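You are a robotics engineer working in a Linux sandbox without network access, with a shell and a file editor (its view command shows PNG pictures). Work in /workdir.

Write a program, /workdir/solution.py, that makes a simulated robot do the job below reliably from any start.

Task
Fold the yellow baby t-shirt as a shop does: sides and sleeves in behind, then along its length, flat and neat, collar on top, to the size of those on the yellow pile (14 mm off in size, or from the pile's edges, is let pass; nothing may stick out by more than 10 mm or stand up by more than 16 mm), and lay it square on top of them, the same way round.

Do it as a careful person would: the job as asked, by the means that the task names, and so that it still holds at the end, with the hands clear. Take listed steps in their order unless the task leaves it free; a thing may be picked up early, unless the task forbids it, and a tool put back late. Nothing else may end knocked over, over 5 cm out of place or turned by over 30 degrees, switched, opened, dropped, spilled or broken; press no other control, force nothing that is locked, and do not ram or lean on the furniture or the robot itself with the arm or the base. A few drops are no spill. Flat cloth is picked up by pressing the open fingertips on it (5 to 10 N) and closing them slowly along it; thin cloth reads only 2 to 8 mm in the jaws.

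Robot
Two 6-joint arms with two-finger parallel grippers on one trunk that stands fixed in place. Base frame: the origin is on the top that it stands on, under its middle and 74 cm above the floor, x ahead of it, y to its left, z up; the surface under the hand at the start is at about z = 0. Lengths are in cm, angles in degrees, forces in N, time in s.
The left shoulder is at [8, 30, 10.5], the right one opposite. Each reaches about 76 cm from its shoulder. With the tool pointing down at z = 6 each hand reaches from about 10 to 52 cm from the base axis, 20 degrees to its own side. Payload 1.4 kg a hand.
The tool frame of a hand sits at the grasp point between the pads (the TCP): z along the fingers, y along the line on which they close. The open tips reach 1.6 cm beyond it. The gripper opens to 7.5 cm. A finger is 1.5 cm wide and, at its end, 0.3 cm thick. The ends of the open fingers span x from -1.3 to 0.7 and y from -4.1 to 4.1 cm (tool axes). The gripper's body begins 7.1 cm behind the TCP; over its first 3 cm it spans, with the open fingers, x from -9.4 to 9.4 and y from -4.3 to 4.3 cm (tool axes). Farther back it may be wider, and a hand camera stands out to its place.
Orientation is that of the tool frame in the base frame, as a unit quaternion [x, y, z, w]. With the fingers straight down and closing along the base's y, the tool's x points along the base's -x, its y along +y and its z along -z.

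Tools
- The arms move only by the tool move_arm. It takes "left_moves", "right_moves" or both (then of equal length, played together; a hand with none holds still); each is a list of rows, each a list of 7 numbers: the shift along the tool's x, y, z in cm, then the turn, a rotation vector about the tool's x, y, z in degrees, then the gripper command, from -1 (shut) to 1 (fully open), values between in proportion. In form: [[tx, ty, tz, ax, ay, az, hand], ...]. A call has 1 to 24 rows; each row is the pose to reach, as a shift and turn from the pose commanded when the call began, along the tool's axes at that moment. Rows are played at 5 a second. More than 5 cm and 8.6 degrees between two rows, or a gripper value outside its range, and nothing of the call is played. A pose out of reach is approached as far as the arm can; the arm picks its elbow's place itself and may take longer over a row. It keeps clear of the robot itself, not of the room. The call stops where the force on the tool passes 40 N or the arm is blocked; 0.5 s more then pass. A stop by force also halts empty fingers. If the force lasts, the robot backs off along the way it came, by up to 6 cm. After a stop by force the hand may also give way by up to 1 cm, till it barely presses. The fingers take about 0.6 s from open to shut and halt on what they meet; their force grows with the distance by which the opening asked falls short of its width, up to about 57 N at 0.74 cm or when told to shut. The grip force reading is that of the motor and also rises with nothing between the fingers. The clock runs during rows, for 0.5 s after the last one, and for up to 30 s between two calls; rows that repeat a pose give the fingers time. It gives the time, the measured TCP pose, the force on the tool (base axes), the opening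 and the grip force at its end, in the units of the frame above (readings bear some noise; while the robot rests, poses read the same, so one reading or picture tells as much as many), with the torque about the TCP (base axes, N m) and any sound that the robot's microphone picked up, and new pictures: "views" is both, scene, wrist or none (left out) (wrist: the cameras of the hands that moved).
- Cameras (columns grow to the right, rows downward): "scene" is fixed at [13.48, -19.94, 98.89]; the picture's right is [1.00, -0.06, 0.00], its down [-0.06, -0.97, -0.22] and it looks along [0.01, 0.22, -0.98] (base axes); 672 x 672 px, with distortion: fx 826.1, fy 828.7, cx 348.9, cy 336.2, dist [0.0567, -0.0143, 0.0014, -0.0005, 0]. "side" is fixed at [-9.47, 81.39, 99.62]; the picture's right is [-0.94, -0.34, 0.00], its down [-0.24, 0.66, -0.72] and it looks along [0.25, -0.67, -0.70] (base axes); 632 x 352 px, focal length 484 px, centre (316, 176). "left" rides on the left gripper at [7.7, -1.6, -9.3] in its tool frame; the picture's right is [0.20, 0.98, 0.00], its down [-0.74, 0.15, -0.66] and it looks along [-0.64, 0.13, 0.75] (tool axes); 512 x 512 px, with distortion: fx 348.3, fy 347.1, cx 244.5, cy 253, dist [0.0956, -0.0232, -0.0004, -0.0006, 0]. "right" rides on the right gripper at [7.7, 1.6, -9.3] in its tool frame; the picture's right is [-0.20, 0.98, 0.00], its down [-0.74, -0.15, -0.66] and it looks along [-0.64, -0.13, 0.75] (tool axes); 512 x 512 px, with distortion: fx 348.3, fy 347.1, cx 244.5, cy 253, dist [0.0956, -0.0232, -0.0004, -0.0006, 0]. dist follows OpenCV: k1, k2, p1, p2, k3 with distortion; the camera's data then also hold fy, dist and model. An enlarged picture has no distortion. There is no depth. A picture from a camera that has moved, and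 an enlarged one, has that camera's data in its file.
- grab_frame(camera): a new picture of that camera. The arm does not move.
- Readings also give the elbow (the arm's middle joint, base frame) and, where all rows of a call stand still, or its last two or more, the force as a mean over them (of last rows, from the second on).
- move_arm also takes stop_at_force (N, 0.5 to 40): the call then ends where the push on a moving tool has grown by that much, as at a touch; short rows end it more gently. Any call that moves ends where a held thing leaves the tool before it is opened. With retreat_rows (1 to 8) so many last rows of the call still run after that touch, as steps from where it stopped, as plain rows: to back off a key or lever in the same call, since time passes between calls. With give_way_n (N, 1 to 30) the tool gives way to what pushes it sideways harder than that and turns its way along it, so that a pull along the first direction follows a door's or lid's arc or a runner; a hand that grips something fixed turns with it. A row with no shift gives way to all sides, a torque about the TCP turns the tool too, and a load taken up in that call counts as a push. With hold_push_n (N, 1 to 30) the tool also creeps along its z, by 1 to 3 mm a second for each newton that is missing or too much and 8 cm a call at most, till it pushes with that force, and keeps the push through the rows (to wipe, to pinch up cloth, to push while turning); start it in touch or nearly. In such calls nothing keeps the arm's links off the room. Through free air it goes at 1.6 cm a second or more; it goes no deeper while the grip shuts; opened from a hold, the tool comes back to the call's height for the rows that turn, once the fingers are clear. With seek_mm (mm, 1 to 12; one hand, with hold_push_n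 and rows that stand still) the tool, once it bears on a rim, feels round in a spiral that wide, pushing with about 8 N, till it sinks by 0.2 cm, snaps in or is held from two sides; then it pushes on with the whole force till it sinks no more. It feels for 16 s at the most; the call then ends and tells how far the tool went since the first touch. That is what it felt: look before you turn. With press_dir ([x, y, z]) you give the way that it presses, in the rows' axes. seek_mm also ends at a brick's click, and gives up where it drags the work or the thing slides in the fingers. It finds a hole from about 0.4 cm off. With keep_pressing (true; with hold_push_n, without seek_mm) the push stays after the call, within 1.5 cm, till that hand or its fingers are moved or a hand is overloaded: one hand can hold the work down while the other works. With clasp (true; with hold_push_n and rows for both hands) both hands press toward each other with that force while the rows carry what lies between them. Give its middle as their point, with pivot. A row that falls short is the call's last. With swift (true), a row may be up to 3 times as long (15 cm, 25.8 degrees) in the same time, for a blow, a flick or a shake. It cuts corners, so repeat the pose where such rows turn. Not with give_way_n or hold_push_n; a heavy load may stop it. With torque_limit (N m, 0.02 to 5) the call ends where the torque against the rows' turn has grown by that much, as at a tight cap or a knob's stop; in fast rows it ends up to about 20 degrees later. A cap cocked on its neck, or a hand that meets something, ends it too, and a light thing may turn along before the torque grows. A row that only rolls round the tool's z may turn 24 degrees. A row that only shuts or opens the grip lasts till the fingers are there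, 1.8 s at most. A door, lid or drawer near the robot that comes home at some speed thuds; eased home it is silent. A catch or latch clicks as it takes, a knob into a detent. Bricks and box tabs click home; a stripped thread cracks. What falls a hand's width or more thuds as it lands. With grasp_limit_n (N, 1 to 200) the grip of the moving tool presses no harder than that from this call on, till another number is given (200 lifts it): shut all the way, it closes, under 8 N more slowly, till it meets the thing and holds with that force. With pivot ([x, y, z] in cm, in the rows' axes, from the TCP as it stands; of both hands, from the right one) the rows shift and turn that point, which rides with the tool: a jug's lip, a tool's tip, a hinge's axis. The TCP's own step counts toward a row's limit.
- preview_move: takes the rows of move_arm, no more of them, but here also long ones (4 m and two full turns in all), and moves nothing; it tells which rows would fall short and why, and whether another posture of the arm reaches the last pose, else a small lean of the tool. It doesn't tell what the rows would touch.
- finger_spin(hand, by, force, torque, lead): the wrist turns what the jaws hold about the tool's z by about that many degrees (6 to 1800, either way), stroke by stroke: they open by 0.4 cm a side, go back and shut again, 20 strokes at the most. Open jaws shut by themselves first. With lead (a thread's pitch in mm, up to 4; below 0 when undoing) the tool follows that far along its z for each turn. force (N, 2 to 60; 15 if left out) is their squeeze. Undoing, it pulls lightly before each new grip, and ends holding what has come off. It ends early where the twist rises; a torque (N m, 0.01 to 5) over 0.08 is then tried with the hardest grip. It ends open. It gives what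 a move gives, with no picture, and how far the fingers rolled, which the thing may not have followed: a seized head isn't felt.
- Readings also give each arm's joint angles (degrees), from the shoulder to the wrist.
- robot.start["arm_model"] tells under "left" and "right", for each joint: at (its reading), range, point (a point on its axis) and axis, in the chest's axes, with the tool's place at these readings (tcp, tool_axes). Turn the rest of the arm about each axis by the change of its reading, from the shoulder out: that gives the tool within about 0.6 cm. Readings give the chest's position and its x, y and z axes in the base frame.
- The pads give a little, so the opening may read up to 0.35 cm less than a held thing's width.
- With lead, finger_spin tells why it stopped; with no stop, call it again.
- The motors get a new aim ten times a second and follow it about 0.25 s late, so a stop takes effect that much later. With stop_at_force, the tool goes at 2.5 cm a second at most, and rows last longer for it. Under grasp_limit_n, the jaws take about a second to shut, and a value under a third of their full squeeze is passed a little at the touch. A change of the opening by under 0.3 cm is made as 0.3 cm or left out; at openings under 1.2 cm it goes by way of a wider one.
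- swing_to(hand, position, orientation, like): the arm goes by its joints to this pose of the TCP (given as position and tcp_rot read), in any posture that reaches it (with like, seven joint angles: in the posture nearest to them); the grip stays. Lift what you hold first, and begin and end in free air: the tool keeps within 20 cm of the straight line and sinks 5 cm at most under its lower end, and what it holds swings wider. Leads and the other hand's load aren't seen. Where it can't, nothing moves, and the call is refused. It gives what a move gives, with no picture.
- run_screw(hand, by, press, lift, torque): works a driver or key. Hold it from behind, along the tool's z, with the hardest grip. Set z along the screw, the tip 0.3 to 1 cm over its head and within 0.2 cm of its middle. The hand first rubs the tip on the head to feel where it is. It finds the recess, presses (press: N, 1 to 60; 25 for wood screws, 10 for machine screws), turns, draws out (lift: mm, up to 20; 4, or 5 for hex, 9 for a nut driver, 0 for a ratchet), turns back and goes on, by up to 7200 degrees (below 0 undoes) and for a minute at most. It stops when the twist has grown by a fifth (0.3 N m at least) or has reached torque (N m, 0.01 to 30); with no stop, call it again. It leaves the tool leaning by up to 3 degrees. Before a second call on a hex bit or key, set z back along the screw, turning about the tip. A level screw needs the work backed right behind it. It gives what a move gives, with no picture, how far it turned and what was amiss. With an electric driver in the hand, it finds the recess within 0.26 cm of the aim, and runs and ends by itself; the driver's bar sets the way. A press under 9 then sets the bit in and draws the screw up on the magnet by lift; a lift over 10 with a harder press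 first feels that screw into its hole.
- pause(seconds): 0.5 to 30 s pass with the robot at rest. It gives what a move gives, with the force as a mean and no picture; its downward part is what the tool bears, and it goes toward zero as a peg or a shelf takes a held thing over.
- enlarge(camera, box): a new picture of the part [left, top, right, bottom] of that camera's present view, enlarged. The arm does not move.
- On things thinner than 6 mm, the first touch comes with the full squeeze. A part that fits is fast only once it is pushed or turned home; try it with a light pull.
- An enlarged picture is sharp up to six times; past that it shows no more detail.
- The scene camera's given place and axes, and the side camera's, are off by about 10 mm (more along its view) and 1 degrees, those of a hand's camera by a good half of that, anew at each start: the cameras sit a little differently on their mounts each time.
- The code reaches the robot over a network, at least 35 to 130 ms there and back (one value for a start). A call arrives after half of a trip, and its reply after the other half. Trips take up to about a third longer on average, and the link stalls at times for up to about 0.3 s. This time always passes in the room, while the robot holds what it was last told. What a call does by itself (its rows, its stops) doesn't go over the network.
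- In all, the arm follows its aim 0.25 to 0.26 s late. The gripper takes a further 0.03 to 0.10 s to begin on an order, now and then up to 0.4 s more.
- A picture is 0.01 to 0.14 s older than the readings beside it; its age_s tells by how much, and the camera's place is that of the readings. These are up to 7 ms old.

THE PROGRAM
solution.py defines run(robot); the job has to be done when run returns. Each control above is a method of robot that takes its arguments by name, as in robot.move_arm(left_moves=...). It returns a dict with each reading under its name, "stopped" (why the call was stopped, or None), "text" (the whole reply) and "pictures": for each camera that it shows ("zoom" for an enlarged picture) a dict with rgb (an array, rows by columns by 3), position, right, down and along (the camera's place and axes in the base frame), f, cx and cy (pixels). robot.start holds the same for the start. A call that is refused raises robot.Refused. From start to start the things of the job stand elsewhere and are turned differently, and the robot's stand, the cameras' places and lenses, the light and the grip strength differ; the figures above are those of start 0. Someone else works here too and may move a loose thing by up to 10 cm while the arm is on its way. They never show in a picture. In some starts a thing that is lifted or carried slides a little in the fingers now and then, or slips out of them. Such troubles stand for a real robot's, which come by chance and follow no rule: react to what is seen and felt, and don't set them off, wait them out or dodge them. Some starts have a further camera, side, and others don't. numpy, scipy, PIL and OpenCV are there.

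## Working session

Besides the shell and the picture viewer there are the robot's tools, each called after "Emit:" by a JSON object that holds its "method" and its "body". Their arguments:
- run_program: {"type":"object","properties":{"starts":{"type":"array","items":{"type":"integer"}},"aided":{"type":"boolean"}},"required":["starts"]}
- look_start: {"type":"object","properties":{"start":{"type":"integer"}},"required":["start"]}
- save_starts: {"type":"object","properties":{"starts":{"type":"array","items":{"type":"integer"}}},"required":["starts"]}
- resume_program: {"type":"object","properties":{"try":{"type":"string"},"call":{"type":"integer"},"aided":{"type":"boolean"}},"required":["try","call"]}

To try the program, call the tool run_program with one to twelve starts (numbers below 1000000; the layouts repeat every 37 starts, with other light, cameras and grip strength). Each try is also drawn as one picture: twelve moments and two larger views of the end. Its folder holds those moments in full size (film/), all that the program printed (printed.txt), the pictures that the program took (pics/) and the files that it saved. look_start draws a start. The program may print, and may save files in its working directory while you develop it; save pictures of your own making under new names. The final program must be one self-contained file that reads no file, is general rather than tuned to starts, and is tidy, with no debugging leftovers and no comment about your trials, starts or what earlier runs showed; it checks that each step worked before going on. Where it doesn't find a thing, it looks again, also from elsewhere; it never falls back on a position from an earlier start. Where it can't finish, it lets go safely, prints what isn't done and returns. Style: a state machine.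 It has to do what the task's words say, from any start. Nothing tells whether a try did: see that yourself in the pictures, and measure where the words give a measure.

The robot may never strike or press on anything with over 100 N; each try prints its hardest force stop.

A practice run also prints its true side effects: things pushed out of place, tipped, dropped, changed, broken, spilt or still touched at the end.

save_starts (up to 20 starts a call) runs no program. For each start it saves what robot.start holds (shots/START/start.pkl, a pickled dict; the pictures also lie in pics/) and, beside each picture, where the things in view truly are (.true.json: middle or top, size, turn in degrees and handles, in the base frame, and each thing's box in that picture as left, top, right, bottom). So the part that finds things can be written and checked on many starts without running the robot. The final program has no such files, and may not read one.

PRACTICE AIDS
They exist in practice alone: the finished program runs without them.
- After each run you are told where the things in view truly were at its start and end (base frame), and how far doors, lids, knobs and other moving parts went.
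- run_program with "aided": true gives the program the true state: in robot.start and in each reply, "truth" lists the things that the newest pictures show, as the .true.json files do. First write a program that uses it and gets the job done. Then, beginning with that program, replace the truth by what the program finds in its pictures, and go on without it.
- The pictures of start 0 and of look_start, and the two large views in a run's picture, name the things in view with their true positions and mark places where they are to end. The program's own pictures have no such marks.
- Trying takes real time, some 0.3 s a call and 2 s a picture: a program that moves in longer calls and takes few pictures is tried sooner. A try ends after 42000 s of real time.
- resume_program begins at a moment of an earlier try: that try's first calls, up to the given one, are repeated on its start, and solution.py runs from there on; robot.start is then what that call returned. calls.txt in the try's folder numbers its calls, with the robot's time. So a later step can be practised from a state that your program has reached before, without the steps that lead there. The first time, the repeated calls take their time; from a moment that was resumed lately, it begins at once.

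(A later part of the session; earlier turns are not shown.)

```bash
cd /workdir && cat src/head.txt && cat src/job.py
```

```text
"""Fold the yellow baby t-shirt as a shop does and lay it square on the yellow pile.

The job is a state machine (class Job): learn the arms' errors, spread the shirt by its cuffs, turn it onto its face,
fold the sides in and the hem up, slide the pile next to it, turn it over onto the pile, smooth it, and push the pile
back to its place. Every step is checked in a picture before the next. Lengths are in cm, angles in degrees.
"""
from hands import *

# ---------------------------------------------------------------- the job

SHIRT_LENGTH = 33.8
FLAT = Pattern(("hem", (0, 0), (12.5, 0)), ("side", (12.5, 0), (12.9, 19.7)), ("sleeve", (12.9, 19.7), (16.3, 19.3)),
               ("sleeve", (16.3, 19.3), (20.1, 25.2)), ("sleeve", (20.1, 25.2), (13.2, 29.6)),
               ("shoulder", (13.2, 29.6), (6.2, 32.1)), ("collar", (6.2, 32.1), (4.4, SHIRT_LENGTH)),
               ("collar", (4.4, SHIRT_LENGTH), (0, 32.8)))
BODY_ONLY = Pattern(("hem", (0, 0), (12.5, 0)), ("side", (12.5, 0), (12.8, 14)))
STRIP = Pattern(("hem", (0, 0), (5.8, 0)), ("side", (5.8, 0), (8.2, 31)), ("shoulder", (8.2, 31), (6.2, 32.1)),
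                ("collar", (6.2, 32.1), (4.4, SHIRT_LENGTH)), ("collar", (4.4, SHIRT_LENGTH), (0, 32.8)))
FOLDED = Pattern(("crease", (0, -8.3), (6.5, -8.1)), ("side", (6.9, -7.4), (7.8, 5.6)),
                 ("shoulder", (7.6, 5.9), (4.4, 8.3)), ("neck", (4.4, 8.3), (0, 7.3)))
BODY_EDGES = ("hem", "side", "shoulder", "collar")
PRINT_PLACE = np.array([.45, -4.5])
PACKET_HALF, PACKET_HEIGHT = PILE_HALF + (0, .2), 2
SIDE_CREASE, HALF_WIDTH, TAPER, HEM_SHORT, HEM_HALF, HEM_LEAN = 9.6, 7.6, 4.2, 2.8, 4.5, 55
HEM_SCOOPS = ((28, 0), (30, -12), (34, -5))
NEAR = np.arange(-30, 31, 10)
PATS = [(2.7, -3.3), (-2.7, -3.3), (-2.7, -6.3), (2.7, -6.3)]
STRETCHES = [(0, along) for along in (3, 0, -3.5, -6.5)]
TOP_PATS = [(across * (-1) ** row, along) for row, along in enumerate((-1, -4, -7, 2, 5)) for across in (2.4, -2.4)]
# Holding the hem: (x, height, firmness, speed) until the shirt hangs still, then (x from the hem's place, ...) to lay it.
HEM_RISE = ((37.5, 22, HOLD, 16), (45.5, 37, LOOSE, 16), (45.5, 36.9, LOOSE, .2), (53.5, 37, LOOSE, 8), (53.5, 36.9, LOOSE, .1))
HEM_FALL = ((32, 29.5, LOOSE, 8), (21.5, 19, HOLD, 8), (12, 9, HOLD, 12), (5.3, 3.2, HOLD, 12))
SIDE_PATS = [(6.8, along) for along in (17, 22, 27)] + [(0, 27), (0, 23)] + [(-6.8, along) for along in (27, 22, 17)]
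GRIP_BELOW, GRIP_DEPTH, ALL_LAYERS, REST, SINK, AHEAD, ONWARD = 5, 3.3, .45, 1.2, .8, 10, -.5
# The fingers' slope out of the cloth when it is raised by 0, 90, 135 and 180 degrees.
SLOPES_TOWARD, SLOPES_AWAY = (90 - SCOOP_LEAN, 0, -25, -20), (90 - SCOOP_LEAN, -10, -13, -16)
SEARCH_PLACES = [(x, y) for x in (22, 40) for y in (0, 22, -22)]
# The state that looks again after each state that ran into trouble.
LOOK_AGAIN = {"spread": "look_over", "draw_out": "look_over", "turn_over": "look_over", "draw_sleeves": "look_over",
              "fold_side": "check_sides", "tuck_hem": "check_sides", "press_sides": "check_sides",
              "fold_length": "check_length", "stack": "check_stack"}
MOST_VISITS, MOST_FRESH_STARTS, MOST_TROUBLES_IN_A_STATE, MOST_STROKES = 60, 5, 3, 2


class Spoiled(Trouble):
    """The folding has to begin anew."""


def folded_shirt(shapes, neat, expected):
    """The frame of a shop-folded shirt on top of a pile, and the share of its outline that shows.

    The outline is blurred by the shirts below, so on a neat shirt the print has its say too.
    Near the expected frame, the print and a part of the outline will do.
    """
    found, within = [(0, None)], 1 if neat else 1.8
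    for shape in shapes[:3]:
        shape = shape.top()
        duck = shape.print_frame()
        if duck is None:
            continue
        frame = duck.shifted(*-PRINT_PLACE)
        if expected and distance(frame.origin, expected.origin) < 6 and FOLDED.share(shape, frame, within=within) > .45:
            found.append((.1, frame))
        for turn in (0, 90, 180, 270) if shape.area < 400 else ():
            frame = FOLDED.fit(shape, duck.angle + turn + np.arange(-40, 41, 10))
            share = FOLDED.share(shape, frame, within=within)
            if distance(frame.local(duck.origin), PRINT_PLACE) > 1 + within or share < .75:
                continue
            shown = share * np.mean(~look_up(shape.hidden, frame.point(*FOLDED.points.T)))
            if neat and not look_up(shape.hidden, duck.origin + 3 * heading(np.arange(0, 360, 45))).any():
                askew = wrap(duck.angle - frame.angle)
                frame = frame.shifted(0, 0, .4 * askew * (abs(askew) < 6))
                frame = frame.shifted(*.7 * (frame.local(duck.origin) - PRINT_PLACE))
            found.append((shown, frame))
    return max(found, key=lambda f: f[0])[::-1]


def reach_across(frame):
    """Half the extent of a pile along y."""
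    return np.abs([frame.left[1], frame.up[1]]) @ PILE_HALF


class Job(Hands):
    """Each state looks, acts and returns the next state; None ends the job."""

    def __init__(self, robot):
        super().__init__(robot)
        self.home = self.place = self.edge = self.shape = self.frame = self.pile_view = self.flared = None
        self.fold_order, self.sides_folded, self.half_length = HANDS, 0, PILE_HALF[1]
        self.hangs = self.layings = self.strokes = self.tucks = self.smoothings = self.slides = self.fresh_starts = 0
        self.toward_robot = self.doubtful = self.pile_moved = self.stacked = False
        self.visits, self.troubles = Counter(), Counter()

    def work(self):
        state = self.learn_arms
        while state:
            state = self.step(state)

    def step(self, state):
        """Run one state. After trouble let go and look again; if that does not help, begin anew or give up."""
        name = state.__name__
        self.visits[name] += 1
        if self.visits[name] > MOST_VISITS:
            return self.give_up
        try:
            return state()
        except Trouble as trouble:
            print(f"{name}: {trouble}")
            self.log("TROUBLE", trouble)
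            self.troubles[name] += 1
            self.recover()
            if not isinstance(trouble, Spoiled) and self.troubles[name] <= MOST_TROUBLES_IN_A_STATE:
                return getattr(self, LOOK_AGAIN.get(name, name))
            return self.give_up if self.place is None or name in ("put_back", "finish") else self.start_over

    def recover(self):
        """Set down what is held, let go and get the arms clear, each as far as it can be done."""
        for step in (lambda: self.shape and self.lower(self.shape.centre), self.release, self.park):
            try:
                step()
            except Trouble as trouble:
                print(f"letting go: {trouble}")
                if step == self.park:
                    self.part_arms()

    @property
    def loaded(self):
        return self.pile_top > PILE_HEIGHT

    # -------- finding things

    def find_pile(self):
        """Look for the pile from above, and with the hands' cameras if too little of it shows."""
        self.park()
        shapes = Map([self.scene()], self.pile_top - .4).shapes()
        frame, shown = folded_shirt(shapes, not self.loaded, self.pile)
        if shown < .7:
            blobs = [s.centre for s in shapes if abs(s.centre[1]) > 15]
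            guesses = [f.origin for f in (frame, self.pile) if f] + sorted(blobs, key=lambda b: -abs(b[1]))[:1]
            frame = self.search_pile(guesses + [np.array([25, y]) for y in (48, -48, 32, -32)])
            self.park()
        if self.home is None:
            self.home = frame
        elif not self.pile_moved and distance(frame.origin, self.pile.origin) > 3:
            self.home = Frame(self.home.origin + frame.origin - self.pile.origin,
                              self.home.angle + frame.angle - self.pile.angle)
        self.pile, self.pile_moved = frame, False

    def search_pile(self, guesses):
        for point in guesses:
            for _ in range(3):
                shapes = Map([self.overlook(point)], self.pile_top - .4).shapes()
                frame, _ = folded_shirt(shapes, not self.loaded, self.pile)
                near = [s.centre for s in shapes if distance(s.centre, point) < 20]
                if frame and distance(frame.origin, point) < 3.5:
                    return frame
                if not near:
                    break
                point = frame.origin if frame else near[0]
        raise Trouble("the pile is not found")

    def find_shirt(self, height=CLOTH_HEIGHT):
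        """Look from above, and with the hands' cameras wherever the shirt goes out of that picture."""
        self.park()
        table = Map([self.scene().blank(self.pile, PILE_HALF + 1.2, PILE_HEIGHT)], height)
        looked = [self.pile.origin]
        while len(looked) < 6:
            shape = next(iter(table.shapes()), None)
            places = SEARCH_PLACES if shape is None else (shape.outline + 3 * shape.outward)[~shape.seen]
            places = np.array([p for p in places if p[0] > 12 and min(distance(p, q) for q in looked) > 11])
            if len(places) < (1 if shape is None else 8):
                break
            near = np.linalg.norm(places[:, None] - places, axis=-1) < 10
            looked.append(places[near[np.argmax(near.sum(1))]].mean(0))
            view = self.overlook(looked[-1]).blank(self.pile, PILE_HALF + 2, PILE_HEIGHT)
            table.add(view if shape is None else register(view, at(looked[-1], 0), shape, 22, 3)[0])
        self.park()
        if not table.shapes():
            raise Trouble("the shirt is not found")
        return table.shapes()[0]

    def from_above(self, height, beside=None, half=None):
        """The outline of the pile's top as a hand's camera sees it from straight above."""
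        view = self.overlook(self.pile.origin)
        if beside is not None:
            view.blank(beside, half + .8, 0)
        shapes = [s for s in Map([view], height).shapes() if distance(s.centre, self.pile.origin) < 8]
        if not shapes:
            raise Trouble("the pile is not where it was")
        return shapes[0]

    def beside_pile(self):
        """Cloth that lies or hangs well off the pile."""
        self.park()
        return Map([self.scene().blank(self.pile, PILE_HALF + 2.5, PILE_HEIGHT + 3)], 1).shapes()

    def find_packet(self, tolerance=1.4):
        """The frame in the middle of the folded shirt, and its half sizes; a pile next to it hides its crease."""
        self.shape = self.find_shirt(PACKET_HEIGHT - .5)
        self.frame, half = self.shape.box(self.frame.angle, 40)
        self.log("NOTE K", (2 * half).round(1), round(self.frame.angle))
        if abs(self.pile.origin[1]) < 15:
            self.frame, half[1] = self.frame.shifted(0, half[1] - self.half_length), self.half_length
        self.half_length = half[1]
        if 2 * np.abs(half - PACKET_HALF).max() > tolerance:
            raise Spoiled("the folded shirt measures {:.1f} by {:.1f} cm".format(*2 * half))
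        return self.frame, half

    def collar_end(self, frame):
        """How far along a frame at the hem the shirt reaches, also where its collar droops over the table's edge."""
        seen = frame.local(self.shape.outline)[:, 1].max()
        return max(seen, SHIRT_LENGTH - .5) if frame.point(0, seen)[0] > self.edge else seen

    def drag_pile(self, goal):
        """Press firmly on the pile and slide it, by a way that keeps clear of the arms' feet."""
        pile, self.pile = self.pile, None
        turn, way = wrap(goal.angle - pile.angle), [pile.origin, goal.origin]
        inner, (x, y) = sorted(way, key=lambda point: abs(point[1]))
        if abs(y) > 15 > abs(inner[1]):
            bends = np.array([(18, 11 * np.sign(y)), (24, 26 * np.sign(y)), (max(x, 24), 38 * np.sign(y))]
                             if inner[0] < 23 else [(inner[0] + 1, np.clip(y, -23, 23))] * (not self.loaded))
            way[1:1] = sorted((bend for bend in bends if abs(bend[1]) <= abs(y) and distance(bend, (x, y)) > 5),
                              key=lambda bend: abs(bend[1] - pile.origin[1]))
        elif distance(*way) < abs(turn) / 3:
            way[1:1] = [goal.origin + (0, np.sign(self.home.origin[1]) * np.clip(abs(turn) / 4, 4, 10))]
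        way[-1] = goal.origin + 1.5 * unit(goal.origin - way[-2])
        try:
            self.drag(way, PILE_HEIGHT - .8, 1.1 * turn, 1)
        finally:
            self.pile, self.pile_moved = goal, True

    # -------- states

    def learn_arms(self):
        """Find out how far each hand truly is from where it is read."""
        for hand in HANDS:
            if self.arm[hand] is self.model[hand]:
                self.calibrate(hand)
        self.shift({h: (0, 0, 0) for h in HANDS}, opening=4)
        return self.survey

    def survey(self):
        """Find the pile and choose where the shirt is to lie face down, making room for its sleeves."""
        self.find_pile()
        self.toward_robot = self.home.up[0] < 0
        side = np.sign(self.pile.origin[1])
        room = abs(self.pile.origin[1]) - reach_across(self.pile)
        if room < 22:
            self.drag_pile(Frame(self.pile.origin + [0, side * (23.5 - room)], self.pile.angle))
            return self.survey
        self.park()
        edge = Map([self.scene()], 0).far_edge()
        self.edge, self.farthest = min(edge, 50), FARTHEST_X + 10 * (edge < 52)
        self.place = Frame((np.clip(self.edge - SHIRT_LENGTH + .8, 10, 12), side * min(room - 23.5, 0)), 0)
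        return self.look_over

    def look_over(self):
        """Tell whether the shirt lies flat on its face, or with its hem straight and free, or neither."""
        shape = self.shape = self.find_shirt()
        frame = self.frame = FLAT.fit(shape, NEAR, BODY_EDGES)
        hem, side, shoulder, collar = (min(FLAT.share(shape, frame, (edge,), sign, 1.5) for sign in (1, -1))
                                       for edge in BODY_EDGES)
        sleeves = {h: shape.reach(frame, SIDE[h], 15, 32) for h in HANDS}
        if shape.area > 780: self.log("NOTE flat", np.round([hem, side, shoulder, collar], 1), np.round(list(sleeves.values()), 1), round(shape.area))
        face_down = shape.print_frame() is None and shape.area > 720
        creased = shape.creases(frame, 10.5, 3.5, 17) > 10 + 10 * self.layings
        if face_down: self.log("NOTE cr", round(shape.creases(frame, 10.5, 3.5, 17)))
        if face_down and min(hem, side) > .7 and not (creased and 0 < self.layings < 3):
            collar_flat = collar > .55 or frame.point(0, SHIRT_LENGTH)[0] > self.edge + 2
            sleeves_out = min(sleeves.values()) > 20.3 - 1.2 * self.strokes - .5 * self.layings
            if collar_flat and sleeves_out and shoulder > .6 and 0 < self.strokes <= MOST_STROKES:
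                self.fold_order, self.sides_folded, self.tucks = sorted(HANDS, key=sleeves.get), 0, 0
                return self.fold_side
            if collar_flat and self.strokes < MOST_STROKES and min(sleeves.values()) > 13.3:
< truncated lines 275-357 >
... + 3 * body.up, -body.up), body.up)
        half = distance(grips["left"].point, grips["right"].point) / 2 + 1.3
        for hand, grip in grips.items():
            across, jaws = SIDE[hand] * half, grip.jaws + wrap(-body.angle, 180)
            x, y = self.place.point(across, 0)
            paths[hand] = grip.approach() + [Stop(at(grip.held + body.up, 7), grip.jaws, HOLD, speed=16)] + [
                Stop((start + ahead, y, height), jaws, firm, speed=speed)
                for start, part in ((min(x - 12, 0), HEM_RISE), (x, HEM_FALL)) for ahead, height, firm, speed in part]
            paths[hand].append(Stop((x + 2.3, y - .3 * SIDE[hand], 1.2), jaws, HOLD, (10, 0), 10))
            paths[hand] += leaving(paths[hand][-1], -1.9 * self.place.up)
        self.let_go(self.take(paths, grips, shape))
        return self.look_over

    def draw_sleeves(self):
        """Stroke both sleeves outward at once, which draws them and the shoulders flat."""
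        frame, paths = self.frame, {}
        cloth = frame.local(GRID[self.shape.mask])
        drift = np.clip(self.place.local(frame.point(0, 24))[0], -2, 2)
        for hand in HANDS:
            out, jaws = SIDE[hand] * cloth[:, 0] * (cloth[:, 1] > 17), frame.angle + 20 * SIDE[hand]
            across, along = cloth[out > max(out.max() - 3.5, 12.9)].mean(0)
            start = frame.point(SIDE[hand] * min(max(abs(across) - 1.5, 14.3), out.max() - 1), along)
            end = frame.point(SIDE[hand] * 18.8 - drift * (self.strokes > 0), 23.8)
            paths[hand] = [Stop(at(start, 8), jaws), Stop(at(start, 3.5), jaws, TOUCH, speed=14),
                           Stop(at(start, -.5), jaws, TOUCH, speed=8), Stop(at(end, -.5), jaws, TOUCH, speed=5),
                           Stop(at(end, 7), jaws, HOLD)]
        self.strokes += 1
        plan = self.plan(paths)
        self.play(plan, 1, opening=2.6)
        self.confirm(self.shape)
        self.play(plan)
        return self.look_over

    def fold_side(self):
        """Fold one side and its sleeve onto the back, by the cuff; the crease runs a little inward toward the hem."""
        hand, frame, crease = self.fold_order[self.sides_folded], self.frame, SIDE_CREASE
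        if self.sides_folded:
            crease += np.clip(HALF_WIDTH - self.shape.reach(frame, -SIDE[hand], 16, 28), -1, 1)
        cuff = self.shape.farthest(SIDE[hand] * frame.left)
        across, along = frame.local(cuff)
        target = frame.point(2 * SIDE[hand] * crease - across, along + TAPER)
        self.fold_over(hand, cuff, target, -SIDE[hand] * frame.left, self.shape, -3.3 * frame.up)
        return self.check_sides

    def check_sides(self):
        """Tell by the shirt's width how many sides are folded, and measure how far those reach."""
        shape = self.shape = self.find_shirt(.7)
        width = shape.reach(self.frame, 1, 14, 40) + shape.reach(self.frame, -1, 14, 40)
        self.sides_folded = int(width < 33) + int(width < 22)
        if not self.sides_folded:
            return self.look_over
        if self.sides_folded == 1:
            self.frame = FLAT.fit(shape, NEAR, BODY_EDGES, SIDE[self.fold_order[1]])
        else:
            self.frame = STRIP.fit(shape, NEAR, stretch=.2)
        for hand in self.fold_order[:self.sides_folded]:
            self.log("NOTE", hand[0], np.round([shape.reach(self.frame, SIDE[hand], a, a + 5) for a in (0, 8, 16, 21, 26)], 1))
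            hem, waist, upper = (shape.reach(self.frame, SIDE[hand], *part) for part in ((-3, 8), (10, 14), (14, 31)))
            flared = hem > min(max(7.2, waist + .7), 8.5) + .4 * self.tucks
            if (hem < 4.2 or not 6.4 < upper < 10.2 or flared and self.tucks > 3
                    or self.collar_end(self.frame) - self.frame.local(shape.outline)[:, 1].min() < SHIRT_LENGTH - 2.5):
                raise Spoiled(f"the {hand} side is not folded straight")
            if flared:
                self.flared = hand
                return self.tuck_hem
        return self.fold_side if self.sides_folded == 1 else self.press_sides

    def tuck_hem(self):
        """Turn in a corner of the hem that has not followed its side."""
        hand, frame, shape = self.flared, self.frame, self.shape
        out, low = SIDE[hand] * frame.left, shape.outline[frame.local(shape.outline)[:, 1] < 8]
        corner = low[np.argmax(low @ (out - .5 * frame.up))]
        self.tucks += 1
        self.fold_over(hand, shape.edge(corner + 1.2 * frame.up - 4 * out, out), frame.point(1.5 * SIDE[hand], 1.4), -out, shape)
        return self.check_sides

    def press_sides(self):
        """Pat the side folds and the sleeves down, so that they keep their place."""
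        self.pat(self.frame, SIDE_PATS, 0, 2.6)
        return self.fold_length

    def fold_length(self):
        """Take the hem by both sides and lay it on the shoulders."""
        shape = self.shape = self.find_shirt(.7)
        strip = STRIP.fit(shape, NEAR, stretch=.2)
        top, ways = self.collar_end(strip), []
        middle = (shape.reach(strip, 1, 23, 29) - shape.reach(strip, -1, 23, 29)) / 2
        self.frame = strip.shifted(0, top - PILE_HALF[1])
        for lean, skew in HEM_SCOOPS:
            grips, paths = side_scoops(shape, strip, 2, 1.8, lean, skew), {}
            half = distance(grips["left"].shut, grips["right"].shut) / 2
            for hand, grip in grips.items():
                end = strip.point(middle + SIDE[hand] * min(half, HEM_HALF), top - HEM_SHORT - 2)
                inward = -SIDE[hand] * strip.left
                paths[hand] = grip.approach(2.5) + [Stop(at(grip.shut, 1), grip.jaws, STEADY, grip.lean, speed=9)]
                paths[hand] += arc(grip.shut, end, grip.jaws, .6, 2.6, lean=HEM_LEAN * inward, roll=180 * SIDE[hand])
                paths[hand] += leaving(paths[hand][-1], -2.2 * inward)
            plan = self.plan_grips(paths, grips, 3)
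            self.log("hem", lean, skew, round(plan.cost), round(plan.clash, 1))
            ways.append((plan.cost + abs(skew) + lean - 28 + 100 * max(plan.clash, 0), paths, grips))
        cost, paths, grips = min(ways, key=lambda way: way[0])
        better = np.array([min(self.edge - 28.5, 14), 0]) - strip.origin
        if cost > 100 and np.linalg.norm(better) > .8:
            self.drag([strip.point(0, 20), strip.point(0, 20) + np.clip(better, -4, 4)], .2, -strip.angle)
            return self.check_sides
        self.let_go(self.take(paths, grips, shape, thin=False))
        return self.check_length

    def check_length(self):
        """Tell whether the hem has been folded over, and draw the folded shirt back from the table's edge."""
        self.shape = self.find_shirt(.7)
        if np.ptp(self.shape.outline @ self.frame.up) > SHIRT_LENGTH - 6:
            return self.check_sides
        if (beyond := self.frame.point(0, PILE_HALF[1])[0] - self.edge) > 1.5:
            self.drag([self.shape.centre, self.shape.centre - (beyond + 1, 0)], .2)
        return self.press

    def press(self):
        """Pat the folds down."""
        self.pat(self.find_packet(2.6)[0], PATS, 0, WIDE)
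        return self.turn_packet

    def stations(self):
        """Where the folded shirt and the pile are to lie, in line and crease to crease, for turning it over."""
        side = np.sign(self.home.origin[1])
        if self.toward_robot:
            nearer = np.clip(44 - self.edge, 0, 1.5)
            return Frame((37 - nearer, -6 * side), 0), Frame((17 - nearer, 2 * side), 180)
        return Frame((17.5, 0), 180), Frame((38.3, 0), 0)

    def turn_packet(self):
        """Slide the folded shirt to its station."""
        packet, goal = self.find_packet()[0], self.stations()[0]
        self.log("NOTE cr", round(self.shape.creases(packet, 5.5, -7.3, 3)))
        if self.shape.creases(packet, 5.5, -7.3, 3) > 11:
            raise Spoiled("the folded shirt is rumpled")
        turn = wrap(goal.angle - packet.angle)
        if abs(turn) < 6 and distance(packet.origin, goal.origin) < 2:
            return self.fetch_pile
        if abs(turn) > 100:
            turn, goal = turn / 2, Frame((28, 0), 0)
        self.drag([packet.origin, goal.origin], .2, 1.05 * turn)
        self.frame = Frame(goal.origin, packet.angle + turn)
        return self.turn_packet

    def fetch_pile(self):
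        """Slide the pile to its station."""
        self.find_pile()
        goal = self.stations()[1]
        if distance(self.pile.origin, goal.origin) < 2 and abs(wrap(goal.angle - self.pile.angle)) < 10:
            return self.stack
        self.drag_pile(goal)
        return self.fetch_pile

    def stack(self):
        """Lift the folded shirt by its shoulders and hem together, and turn it over onto the pile."""
        packet, half = self.find_packet()
        self.pile_view = FOLDED.fit(self.from_above(PILE_HEIGHT - .6, packet, half), self.pile.angle + np.arange(-5, 6, 5))
        self.log("NOTE V", self.pile.local(self.pile_view.origin).round(1), round(wrap(self.pile_view.angle - self.pile.angle), 1))
        if distance(self.pile_view.origin, self.pile.origin) > 3:
            return self.fetch_pile
        self.park()
        goal = self.pile.shifted(0, ONWARD, 180)
        depth, paths = GRIP_DEPTH + .4 * self.troubles["stack"], {}
        grips = side_scoops(self.shape, packet, half[1] - GRIP_BELOW, depth, SCOOP_LEAN, FLIP_SKEW, ALL_LAYERS)
        slopes = SLOPES_TOWARD if self.toward_robot else SLOPES_AWAY
        for hand, grip in grips.items():
            across, along = packet.local(grip.shut)
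            drop, top = along + half[1], PILE_HEIGHT + REST
            lift = [(packet, drop * heading(raised) + [-half[1], 1], raised, 12) for raised in (0, 30, 60)]
            carry = [(packet, (-half[1] + 1, top + drop), 90, 12), (goal, (half[1] - .5, top + drop), 90, 10)]
            lay = [(goal, drop * heading(raised) + [half[1], top - SINK * np.sin(np.radians(raised))], min(raised + AHEAD, 180), 7)
                   for raised in (100, 120, 140, 160, 180)]
            paths[hand] = grip.approach(2.5) + [
                tipped(frame, across, *place, raised, np.interp(raised, [0, 90, 135, 180], slopes), speed)
                for frame, place, raised, speed in lift + carry + lay]
            paths[hand] += leaving(paths[hand][-1], -3.5 * unit(paths[hand][-1].lean))
        plan = self.take(paths, grips, self.shape, thin=False)
        self.pile_top, self.smoothings = PILE_HEIGHT + PACKET_HEIGHT, 0
        self.let_go(plan, 2.2)
        return self.check_stack

    def check_stack(self):
        """Tell whether the shirt is on the pile or has not been lifted."""
        if self.loaded and self.beside_pile():
            raise Spoiled("the shirt has not all come onto the pile")
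        return self.smooth if self.loaded else self.turn_packet

    def smooth(self):
        """Draw the front smooth and pat it down."""
        self.stretch(self.pile, STRETCHES, PILE_HEIGHT + .2)
        self.pat(self.pile, TOP_PATS, PILE_HEIGHT + .1, WIDE)
        self.smoothings += 1
        return self.square_up

    def square_up(self):
        """Measure the shirt against the pile under it."""
        self.park()
        shape = self.from_above(PILE_HEIGHT + 1.2)
        frame, duck = Frame(self.pile_view.origin, self.pile.angle), shape.print_frame()
        over = np.abs(frame.local(shape.outline[shape.seen])).max(0) - PILE_HALF
        self.log("NOTE Q", *[f(frame.local(shape.outline[shape.seen]), 0).round(1) for f in (np.min, np.max)], duck and frame.local(duck.origin).round(1))
        if duck is None or over.max() > 1.9:
            raise Spoiled("the shirt does not lie square on the pile")
        self.log("NOTE cr", round(shape.creases(frame, 5.5, -6.5, 2.2, True), 1))
        if self.smoothings < 3 and shape.creases(frame, 5.5, -6.5, 2.2, True) > 1.5 * self.smoothings:
            self.park()
            return self.smooth
        self.stacked = True
        return self.put_back

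    def put_back(self):
        """Slide the pile back to its place; each further slide has to be more needed."""
        self.find_pile()
        off = max(distance(self.pile.origin, self.home.origin) / 5, abs(wrap(self.home.angle - self.pile.angle)) / 30)
        if off > min(.45 + .08 * self.slides, .8):
            self.slides += 1
            self.drag_pile(self.home)
            return self.put_back
        self.slides = self.smoothings = 0
        return self.touch_up if self.stacked else self.survey

    def touch_up(self):
        """Smooth out what the sliding has creased."""
        self.stretch(self.pile, STRETCHES, PILE_HEIGHT + .2)
        self.pat(self.pile, TOP_PATS, PILE_HEIGHT + .1, WIDE)
        return self.finish

    def finish(self):
        """Hold the hands clear."""
        self.go({h: [Stop(CLEAR * [1, SIDE[h], 1])] for h in HANDS}, opening=WIDE)

    def start_over(self):
        """Clear the table for folding the shirt anew."""
        self.fresh_starts += 1
        if self.fresh_starts > MOST_FRESH_STARTS:
            return self.give_up
        self.troubles.clear()
        self.hangs, self.layings, self.strokes, self.slides, self.doubtful = 0, 0, MOST_STROKES + 1, 0, True
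        if self.loaded:
            return self.take_off
        return self.put_back if abs(self.pile.origin[1]) < 15 else self.survey

    def take_off(self):
        """Pinch the shirt, lift it off the pile and set it down out of the pile's way."""
        hand, beside = "left" if self.home.origin[1] < 0 else "right", self.beside_pile()
        spot, floor = (beside[0].centre, 0) if beside else (self.pile.origin, PILE_HEIGHT + .5)
        grip, end = Grip(spot, heading(90), 1), np.array([max(self.stations()[0].origin[0], 21), 14 * SIDE[hand]])
        path = [stop.shifted((0, 0, floor)) for stop in grip.approach()]
        path += [Stop(at(spot, 33), grip.jaws, LOOSE, speed=12), Stop(at(end, 33), grip.jaws, LOOSE, speed=12),
                 Stop(at(end, 32.9), grip.jaws, LOOSE, speed=.1), Stop(at(end, 6), grip.jaws, LOOSE, speed=12)]
        plan = self.plan_grips({hand: path + leaving(path[-1], np.array([0, SIDE[hand]]))}, {hand: grip}, 3)
        self.play(plan, 3, opening=grip.opening)
        self.pinch({hand: grip})
        self.let_go(plan, 4)
        if not self.beside_pile():
            raise Trouble("the shirt is still on the pile")
        self.pile_top = PILE_HEIGHT
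        return self.put_back

    def give_up(self):
        """Put the pile back if that can be done, and say what is left."""
        try:
            for _ in range(6 if self.home else 0):
                if self.put_back() != self.put_back:
                    break
            self.finish()
        except Trouble as trouble:
            print(f"Not done: the pile may be out of its place ({trouble}).")
        if not self.stacked:
            print("Not done: the shirt does not lie folded and square on the pile.")


def run(robot):
    Job(robot).work()
```

```bash
cd /workdir && sed -n 262,356p src/job.py; cat tmp/stub.py; cat dev/k.py; cat dev/j.py
```

```text
        if face_down and min(hem, side) > .7 and not (creased and 0 < self.layings < 3):
            collar_flat = collar > .55 or frame.point(0, SHIRT_LENGTH)[0] > self.edge + 2
            sleeves_out = min(sleeves.values()) > 20.3 - 1.2 * self.strokes - .5 * self.layings
            if collar_flat and sleeves_out and shoulder > .6 and 0 < self.strokes <= MOST_STROKES:
                self.fold_order, self.sides_folded, self.tucks = sorted(HANDS, key=sleeves.get), 0, 0
                return self.fold_side
            if collar_flat and self.strokes < MOST_STROKES and min(sleeves.values()) > 13.3:
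                return self.draw_sleeves
        if face_down and 0 < self.layings < 3 and hem > .7:
            return self.draw_out
        frame = self.frame = BODY_ONLY.fit(shape, 180 + NEAR)
        share, corners = BODY_ONLY.share(shape, frame), shape.gaps(frame.point(np.array([12.2, -12.2]), np.zeros(2)))
        if shape.area > 420: self.log("NOTE rect", round(share, 2), corners.round(1))
        if self.hangs > 2 or self.hangs and (share < .78 or corners.max() > 5) and not shape.hung_square():
            self.doubtful = True
        return self.turn_over if shape.area > 420 and share > .9 and corners.max() < 2.1 else self.spread

    def hang(self, hand, half, jaws):
        """Stops that hold a cuff up until the shirt hangs still, and then lay it down toward the robot."""
        y, stop = self.place.origin[1] + half * SIDE[hand], min(self.edge, 45) - 23
        path = [Stop((stop + 14, y, 31), jaws, LOOSE), Stop((stop + 28, y, 30), jaws, LOOSE, speed=14),
                Stop((stop + 28, y, 29.9), jaws, LOOSE, speed=.2),
                Stop((stop + 13.8, y, 13), jaws, HOLD, speed=14), Stop((stop + 2.5, y, 3), jaws, HOLD, speed=14),
                Stop((stop, y, 1.3), jaws, HOLD, (0, -15 * SIDE[hand]), speed=12)]
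        return path + leaving(path[-1], np.array([0, SIDE[hand]]))

    def hanging(self, corners):
        """The paths, grips and final jaws' lines for hanging the shirt from two corners, the left hand's first."""
        paths, grips, jaws = {}, {}, {}
        for hand, (_, corner, end, side) in zip(HANDS, corners):
            grip = grips[hand] = Grip(corner + 1.3 * end, side, 2.2)
            jaws[hand] = grip.jaws + wrap(-90 * SIDE[hand] - grip.jaws)
            aloft = self.hang(hand, 18.2, jaws[hand])
            paths[hand] = grip.approach() + [
                Stop(at(grip.held, 5), grip.jaws, HOLD),
                Stop(at((grip.held + aloft[0].tip[:2]) / 2, 15), (grip.jaws + jaws[hand]) / 2, LOOSE)] + aloft
        return paths, grips, jaws

    def spread(self):
        """Lift the shirt by its cuffs and lay it out face up, hem away from the robot; turn it first if need be.

        Where the corners taken last were not the cuffs, another one is tried, and gently.
        """
        shape, doubtful = self.shape, self.doubtful
        front = shape.print_frame() or Frame(shape.centre, 180)
        pairs = shape.fresh_pairs() if doubtful else [shape.both_cuffs(front, 1.5 if self.hangs or shape.area > 700 else 4)[::-1]]
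        askew = [wrap(90 - bearing(left[1] - right[1])) for left, right in pairs]
        hangs, self.hangs, self.doubtful = 0 if doubtful else self.hangs, 0, False
        for pair, turn in zip(pairs, askew):
            paths, grips, jaws = self.hanging(pair)
            plan = self.plan(paths) if abs(turn) < (70 if doubtful else 35) else None
            if plan and plan.clash < -.3 and plan.cost < 100:
                break
        else:
            middle = np.array([27, self.place.origin[1]])
            if shape.area > 560:
                self.turn_spread(shape, middle, np.clip(askew[0], -95, 95))
            else:
                self.drag([shape.centre, middle], 0, 1.15 * np.clip(askew[0], -113, 113))
            return self.look_over
        self.hangs, self.layings, self.strokes = hangs + 1, 0, 0
        plan = self.take(paths, grips, shape)
        try:
            self.play(plan, 4, **({"stop_at_force": 22} if doubtful else {}))
        except Trouble as trouble:
            if "force" not in str(trouble):
                raise
            half = np.clip(distance(self.tip("left"), self.tip("right")) / 2 - 1, 9, 18.2)
            self.log("NOTE taut", round(half, 1))
            plan = self.plan({h: self.hang(h, half, jaws[h]) for h in HANDS})
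        self.let_go(plan, 2.5)
        return self.look_over

    def draw_out(self):
        """Slide the shirt away from the robot until the hands have room at its hem."""
        way = np.array([np.clip(16 - self.frame.origin[0], 0, 5), 0])
        self.turn_spread(self.shape, self.shape.centre + way, 0)
        self.shape = self.find_shirt()
        self.frame = BODY_ONLY.fit(self.shape, NEAR)
        return self.turn_over if BODY_ONLY.share(self.shape, self.frame, ("hem",)) > .6 else self.spread

    def turn_over(self):
        """Lift the shirt by its hem and lay it face down, drawing it toward the robot."""
        shape, body, grips, paths = self.shape, self.frame, {}, {}
        self.hangs, self.layings, self.strokes, self.doubtful = 0, self.layings + 1, 0, False
        hem = np.array([shape.edge(body.point(across, 6), -body.up) for across in np.arange(-13, 13.1, .2)])
        straight = hem[np.abs(body.local(hem)[:, 1]) < .8]
        for hand in HANDS:
            end = straight[np.argmax(SIDE[hand] * straight[:, 1])] - 1.3 * body.side(hand) * body.left
            grips[hand] = Grip(shape.edge(end + 3 * body.up, -body.up), body.up)
        half = distance(grips["left"].point, grips["right"].point) / 2 + 1.3
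        for hand, grip in grips.items():
            across, jaws = SIDE[hand] * half, grip.jaws + wrap(-body.angle, 180)
            x, y = self.place.point(across, 0)
            paths[hand] = grip.approach() + [Stop(at(grip.held + body.up, 7), grip.jaws, HOLD, speed=16)] + [
import sys; sys.path.insert(0,'/workdir/dev')
from j import *
def run(robot):
    b=DJ(robot)
    try: b.drive(limit=70); b.save(f'end_{b.robot.calls}')
    except Exception: b.log(traceback.format_exc()); print('CRASH')
    b.rest()
"""flip study"""
from j import *
class Done(Exception): pass
class K(DJ):
    def snap(s,hands,half=14):
        c=np.mean([s.tip(h) for h in hands],0)
        s.n+=1; s.picture(f'p{s.n:02d}',s.scene(),Frame(c[:2],0),13,c[2])
        if s.stop_at is not None and s.last.done>=s.last.marks[s.stop_at]: raise Done
    stop_at=None
    def wr(s,hands=HANDS):
        for h in hands:
            v=View(s.robot.grab_frame(camera=h)['pictures'][h]); m=np.clip(v.pixels(s.tip(h)).astype(int),150,362)
            s.n+=1; cv2.imwrite(f'p{s.n:02d}.jpg',v.rgb[m[1]-150:m[1]+150,m[0]-150:m[0]+150,::-1])
    def tr(s,tag='',side=None):
        s.robot.grab_frame(camera='scene'); T=s.things()
        s.log('TR',tag,*[f"{x['centre']}{x.get('yaw','')}" for x in sorted(T,key=lambda x:-x['centre'][2]) if 't-shirt' in x['name']])
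        if side is not None: s.n+=1; s.side(f'p{s.n:02d}',side,20)
"""dev harness round src/job.py"""
import sys,os,time,pickle,traceback; sys.path[:0]=['/workdir/src','/workdir/dev']
from job import *
import job,hands,vision
from h import variant,startno,Proxy,A
class DJ(Job):
    def __init__(s,robot,state=None):
        s.f=open('log.txt','w',buffering=1); s.t0=time.time(); s.n=0; s.keep=[]
        if not state: Job.__init__(s,Proxy(robot)); return
        s.robot=Proxy(robot); d=pickle.load(open(state if state[0]=='/' else '/workdir/runs/'+state+'.pkl','rb')); s.robot.calls=d.pop('calls'); s.robot.truth=d.pop('truth'); s.astray=set(); s.__dict__.update(d)
        for k,v in dict(hangs=int(d.get('just_spread',0)),smoothings=1,slides=0,doubtful=False,tucks=0,layings=1,fresh_starts=0,flared=None,half_length=8.9,fold_order=HANDS,sides_folded=0,strokes=0,just_spread=False,pile_moved=False,stacked=False,visits=Counter(),troubles=Counter(),top=None).items(): s.__dict__.setdefault(k,v)
        if not hasattr(s.calibration,'beyond'): s.calibration=Calibration(pickle.load(open(f'/workdir/shots/{startno()}/start.pkl','rb'))['pictures']['scene'])
        if 'farthest' not in d: s.farthest=FARTHEST_X+10*(s.home is not None and s.home.up[0]<0)
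        if 'model' not in d:
            st=pickle.load(open(f'/workdir/shots/{startno()}/start.pkl','rb')); s.model={h:Arm(st['arm_model'][h],A(st['chest position'])) for h in HANDS}; s.arm=dict(s.model); s.pile_view=None; s.toward_robot=s.home.up[0]<0
    def log(s,*a): print(*a,file=s.f)
    def save(s,name):
        d={k:v for k,v in s.__dict__.items() if k not in('f','robot','t0','keep','watch')}; d['reading']={k:v for k,v in s.reading.items() if k!='pictures'}
        pickle.dump(dict(d,calls=s.robot.calls,truth=s.robot.truth),open(name+'.pkl','wb'))
    def plan(s,paths):
        t=time.process_time(); p=super().plan(paths); s.last=p; return p
    def play(s,plan,*a,**k):
        if plan.done==0: s.log(f'  plan cost={plan.cost:.0f} clash={plan.clash:.1f}')
        super().play(plan,*a,**k)
    def send(s,nodes,**k):
        try: super().send(nodes,**k)
        finally:
            s.log(f"  #{s.robot.calls} t={s.reading['time_s']:.0f} w={time.time()-s.t0:.0f}",*[f"|{h[0]} {s.tip(h).round(1)} d={(s.tip(h)-s.aim[h][:3]).round(1)} {s.aim[h][3:].round()} o={s.opening(h)} f={s.reading[h+'_force'][2]}" for h in nodes])
    def rejoined(s,nodes): s.log('DETOUR',[l[:150] for l in s.reading['text'].split('\n') if 'reach' in l]); return super().rejoined(nodes)
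    def pinch(s,grips):
        c=s.robot.calls
        try: super().pinch(grips)
        finally: s.log('PINCH calls',s.robot.calls-c,*[(h[0],s.opening(h)) for h in grips])
    def offset(s,h,shape):
        o=super().offset(h,shape); s.log('OFFSET',h,o.round(2)); return o*getattr(s,'trust',1)
    def things(s): t=s.robot.truth; return [] if not t else t['things'] if isinstance(t,dict) else t
    top=None
    def find_pile(s):
        super().find_pile(); P=[x for x in s.things() if x['name'].startswith('folded')]; s.top=next((Frame(x['centre'][:2],x['yaw']+90) for x in P if x['centre'][2]>4),None); s.log('PILE',s.pile.origin.round(1),round(s.pile.angle%360),*[(x['centre'],x['yaw']+90) for x in P if x['centre'][2]>4])
    def find_shirt(s,*a,**k):
        sh=super().find_shirt(*a,**k); s.n+=1; v=sh.map.view; c=s.place.point(0,17) if s.place else sh.centre; s.picture(f'p{s.n:02d}',v,Frame(*((c,0) if sh.area>400 or s.shape is None or sh.map.height<1 else (sh.centre,0))),26 if sh.map.height<1 else 15,sh.map.height,sh)
        x=[x for x in s.things() if x['name'].startswith('yellow baby')]; s.log('SHIRT',s.n,round(sh.area),*[f"top={t['top_z']} z={t['centre'][2]} open={t['lies_open']}" for t in x]); return sh
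    def picture(s,name,v,F,half,z,sh=None,n=420):
        U,L=np.meshgrid(np.linspace(half,-half,n),np.linspace(half,-half,n),indexing='ij'); im=cv2.remap(v.rgb,v.pixels(np.dstack([F.point(L,U),np.full(U.shape,z)])).astype(np.float32),None,cv2.INTER_CUBIC)
        if sh is not None:
            for l in ((half-F.local(sh.outline[::4]))*n/2/half).astype(int): cv2.circle(im,tuple(int(x) for x in l),0,(255,0,0),-1)
        cv2.imwrite(name+'.jpg',im[...,::-1])
    def report(s,name):
        s.park(); s.n+=1; s.picture(f'p{s.n:02d}',s.scene(),Frame(s.pile.origin,0),15,7.6)
        T=s.things(); x=[x for x in T if x['name'].startswith('yellow baby')]; P=[p for p in T if p['name'].startswith('folded') and p['centre'][2]>4]
        F=Frame(P[0]['centre'][:2],P[0]['yaw']+90) if P else s.top or s.pile
        if x: s.log('NOTE',name,'top',x[0]['top_z'],'mid',F.local(x[0]['centre'][:2]).round(1),'neck',F.local(x[0]['neck'][:2]).round(1),'c',*[str(F.local(c[:2]).round(1).tolist()).replace(' ','') for c in x[0]['corners']],'P' if P else 'p',F.local(s.pile.origin).round(1),round(wrap(s.pile.angle-F.angle)),*[str(F.local(p['centre'][:2]).round(1).tolist()).replace(' ','') for p in T if name=='end' and p['name'].startswith('folded') and p['centre'][2]<4])
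    def finish(s): s.loaded and s.report('end'); return super().finish()
    def touch_up(s): s.report('end'); return super().touch_up()
    def smooth(s): s.report('laid'); return super().smooth()
    def square_up(s): s.report('square'); return super().square_up()
    def overlook(s,p):
        v=super().overlook(p); s.n+=1; cv2.imwrite(f'p{s.n:02d}.jpg',v.rgb[...,::-1]); s.log('OVER',np.round(p),v.position.round(1)); return v
    def recal(s): s.park(); s.calibration=Calibration(s.robot.grab_frame(camera='scene')['pictures']['scene'])
    def side(s,name,c,half=25):
        try: v=View(s.robot.grab_frame(camera='side')['pictures']['side'])
        except Exception: return
        m=v.pixels(A(c,float)); r=min(170,half*v.lens[0,0]/distance(c,v.position)); m=np.clip(m,r,A(v.rgb.shape[1::-1])-r)
        cv2.imwrite(name+'.jpg',cv2.resize(s.robot.enlarge(camera='side',box=[int(x) for x in(*(m-r),*(m+r))])['pictures']['zoom']['rgb'],(500,500))[...,::-1])
    def drive(s,first='learn_arms',until=None,limit=30):
        state=getattr(s,first)
        for k in range(limit):
            name=s.name=state.__name__; s.log('STATE',name,'call',s.robot.calls); s.save(f'{name}_{s.robot.calls}')
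            if name==until or (until and name in until.split()) or sum(s.troubles.values())>s.most: break
            state=s.step(state)
            if state is None: break
    watch={}; name=""; most=5
    def snap(s,hands,half=16):
        c=np.mean([s.tip(h) for h in hands],0); s.n+=1
        if len(hands)==1:
            h=next(iter(hands)); cv2.imwrite(f'p{s.n:02d}.jpg',s.robot.grab_frame(camera=h)['pictures'][h]['rgb'][...,::-1]); s.n+=1
        s.side(f'p{s.n:02d}',[c[0],c[1],max(c[2]-6,2)],half)
    def let_go(s,plan,opening=2):
        W=s.watch.get(s.name,())
        for i in W:
            if 0<=i<len(plan.marks)-3: s.play(plan,i); s.snap(plan.nodes)
        s.play(plan,-3)
        if -3 in W: s.snap(plan.nodes)
        s.shift({h:(0,0,0) for h in plan.nodes},opening=opening)
        if -2 in W: s.snap(plan.nodes)
        s.play(plan)
        if -1 in W: s.snap(plan.nodes)
    def rest(s):
        try: s.go({h:[Stop((40,30*SIDE[h],16),90,HOLD,(0,0))] for h in HANDS})
        except Trouble: pass
```

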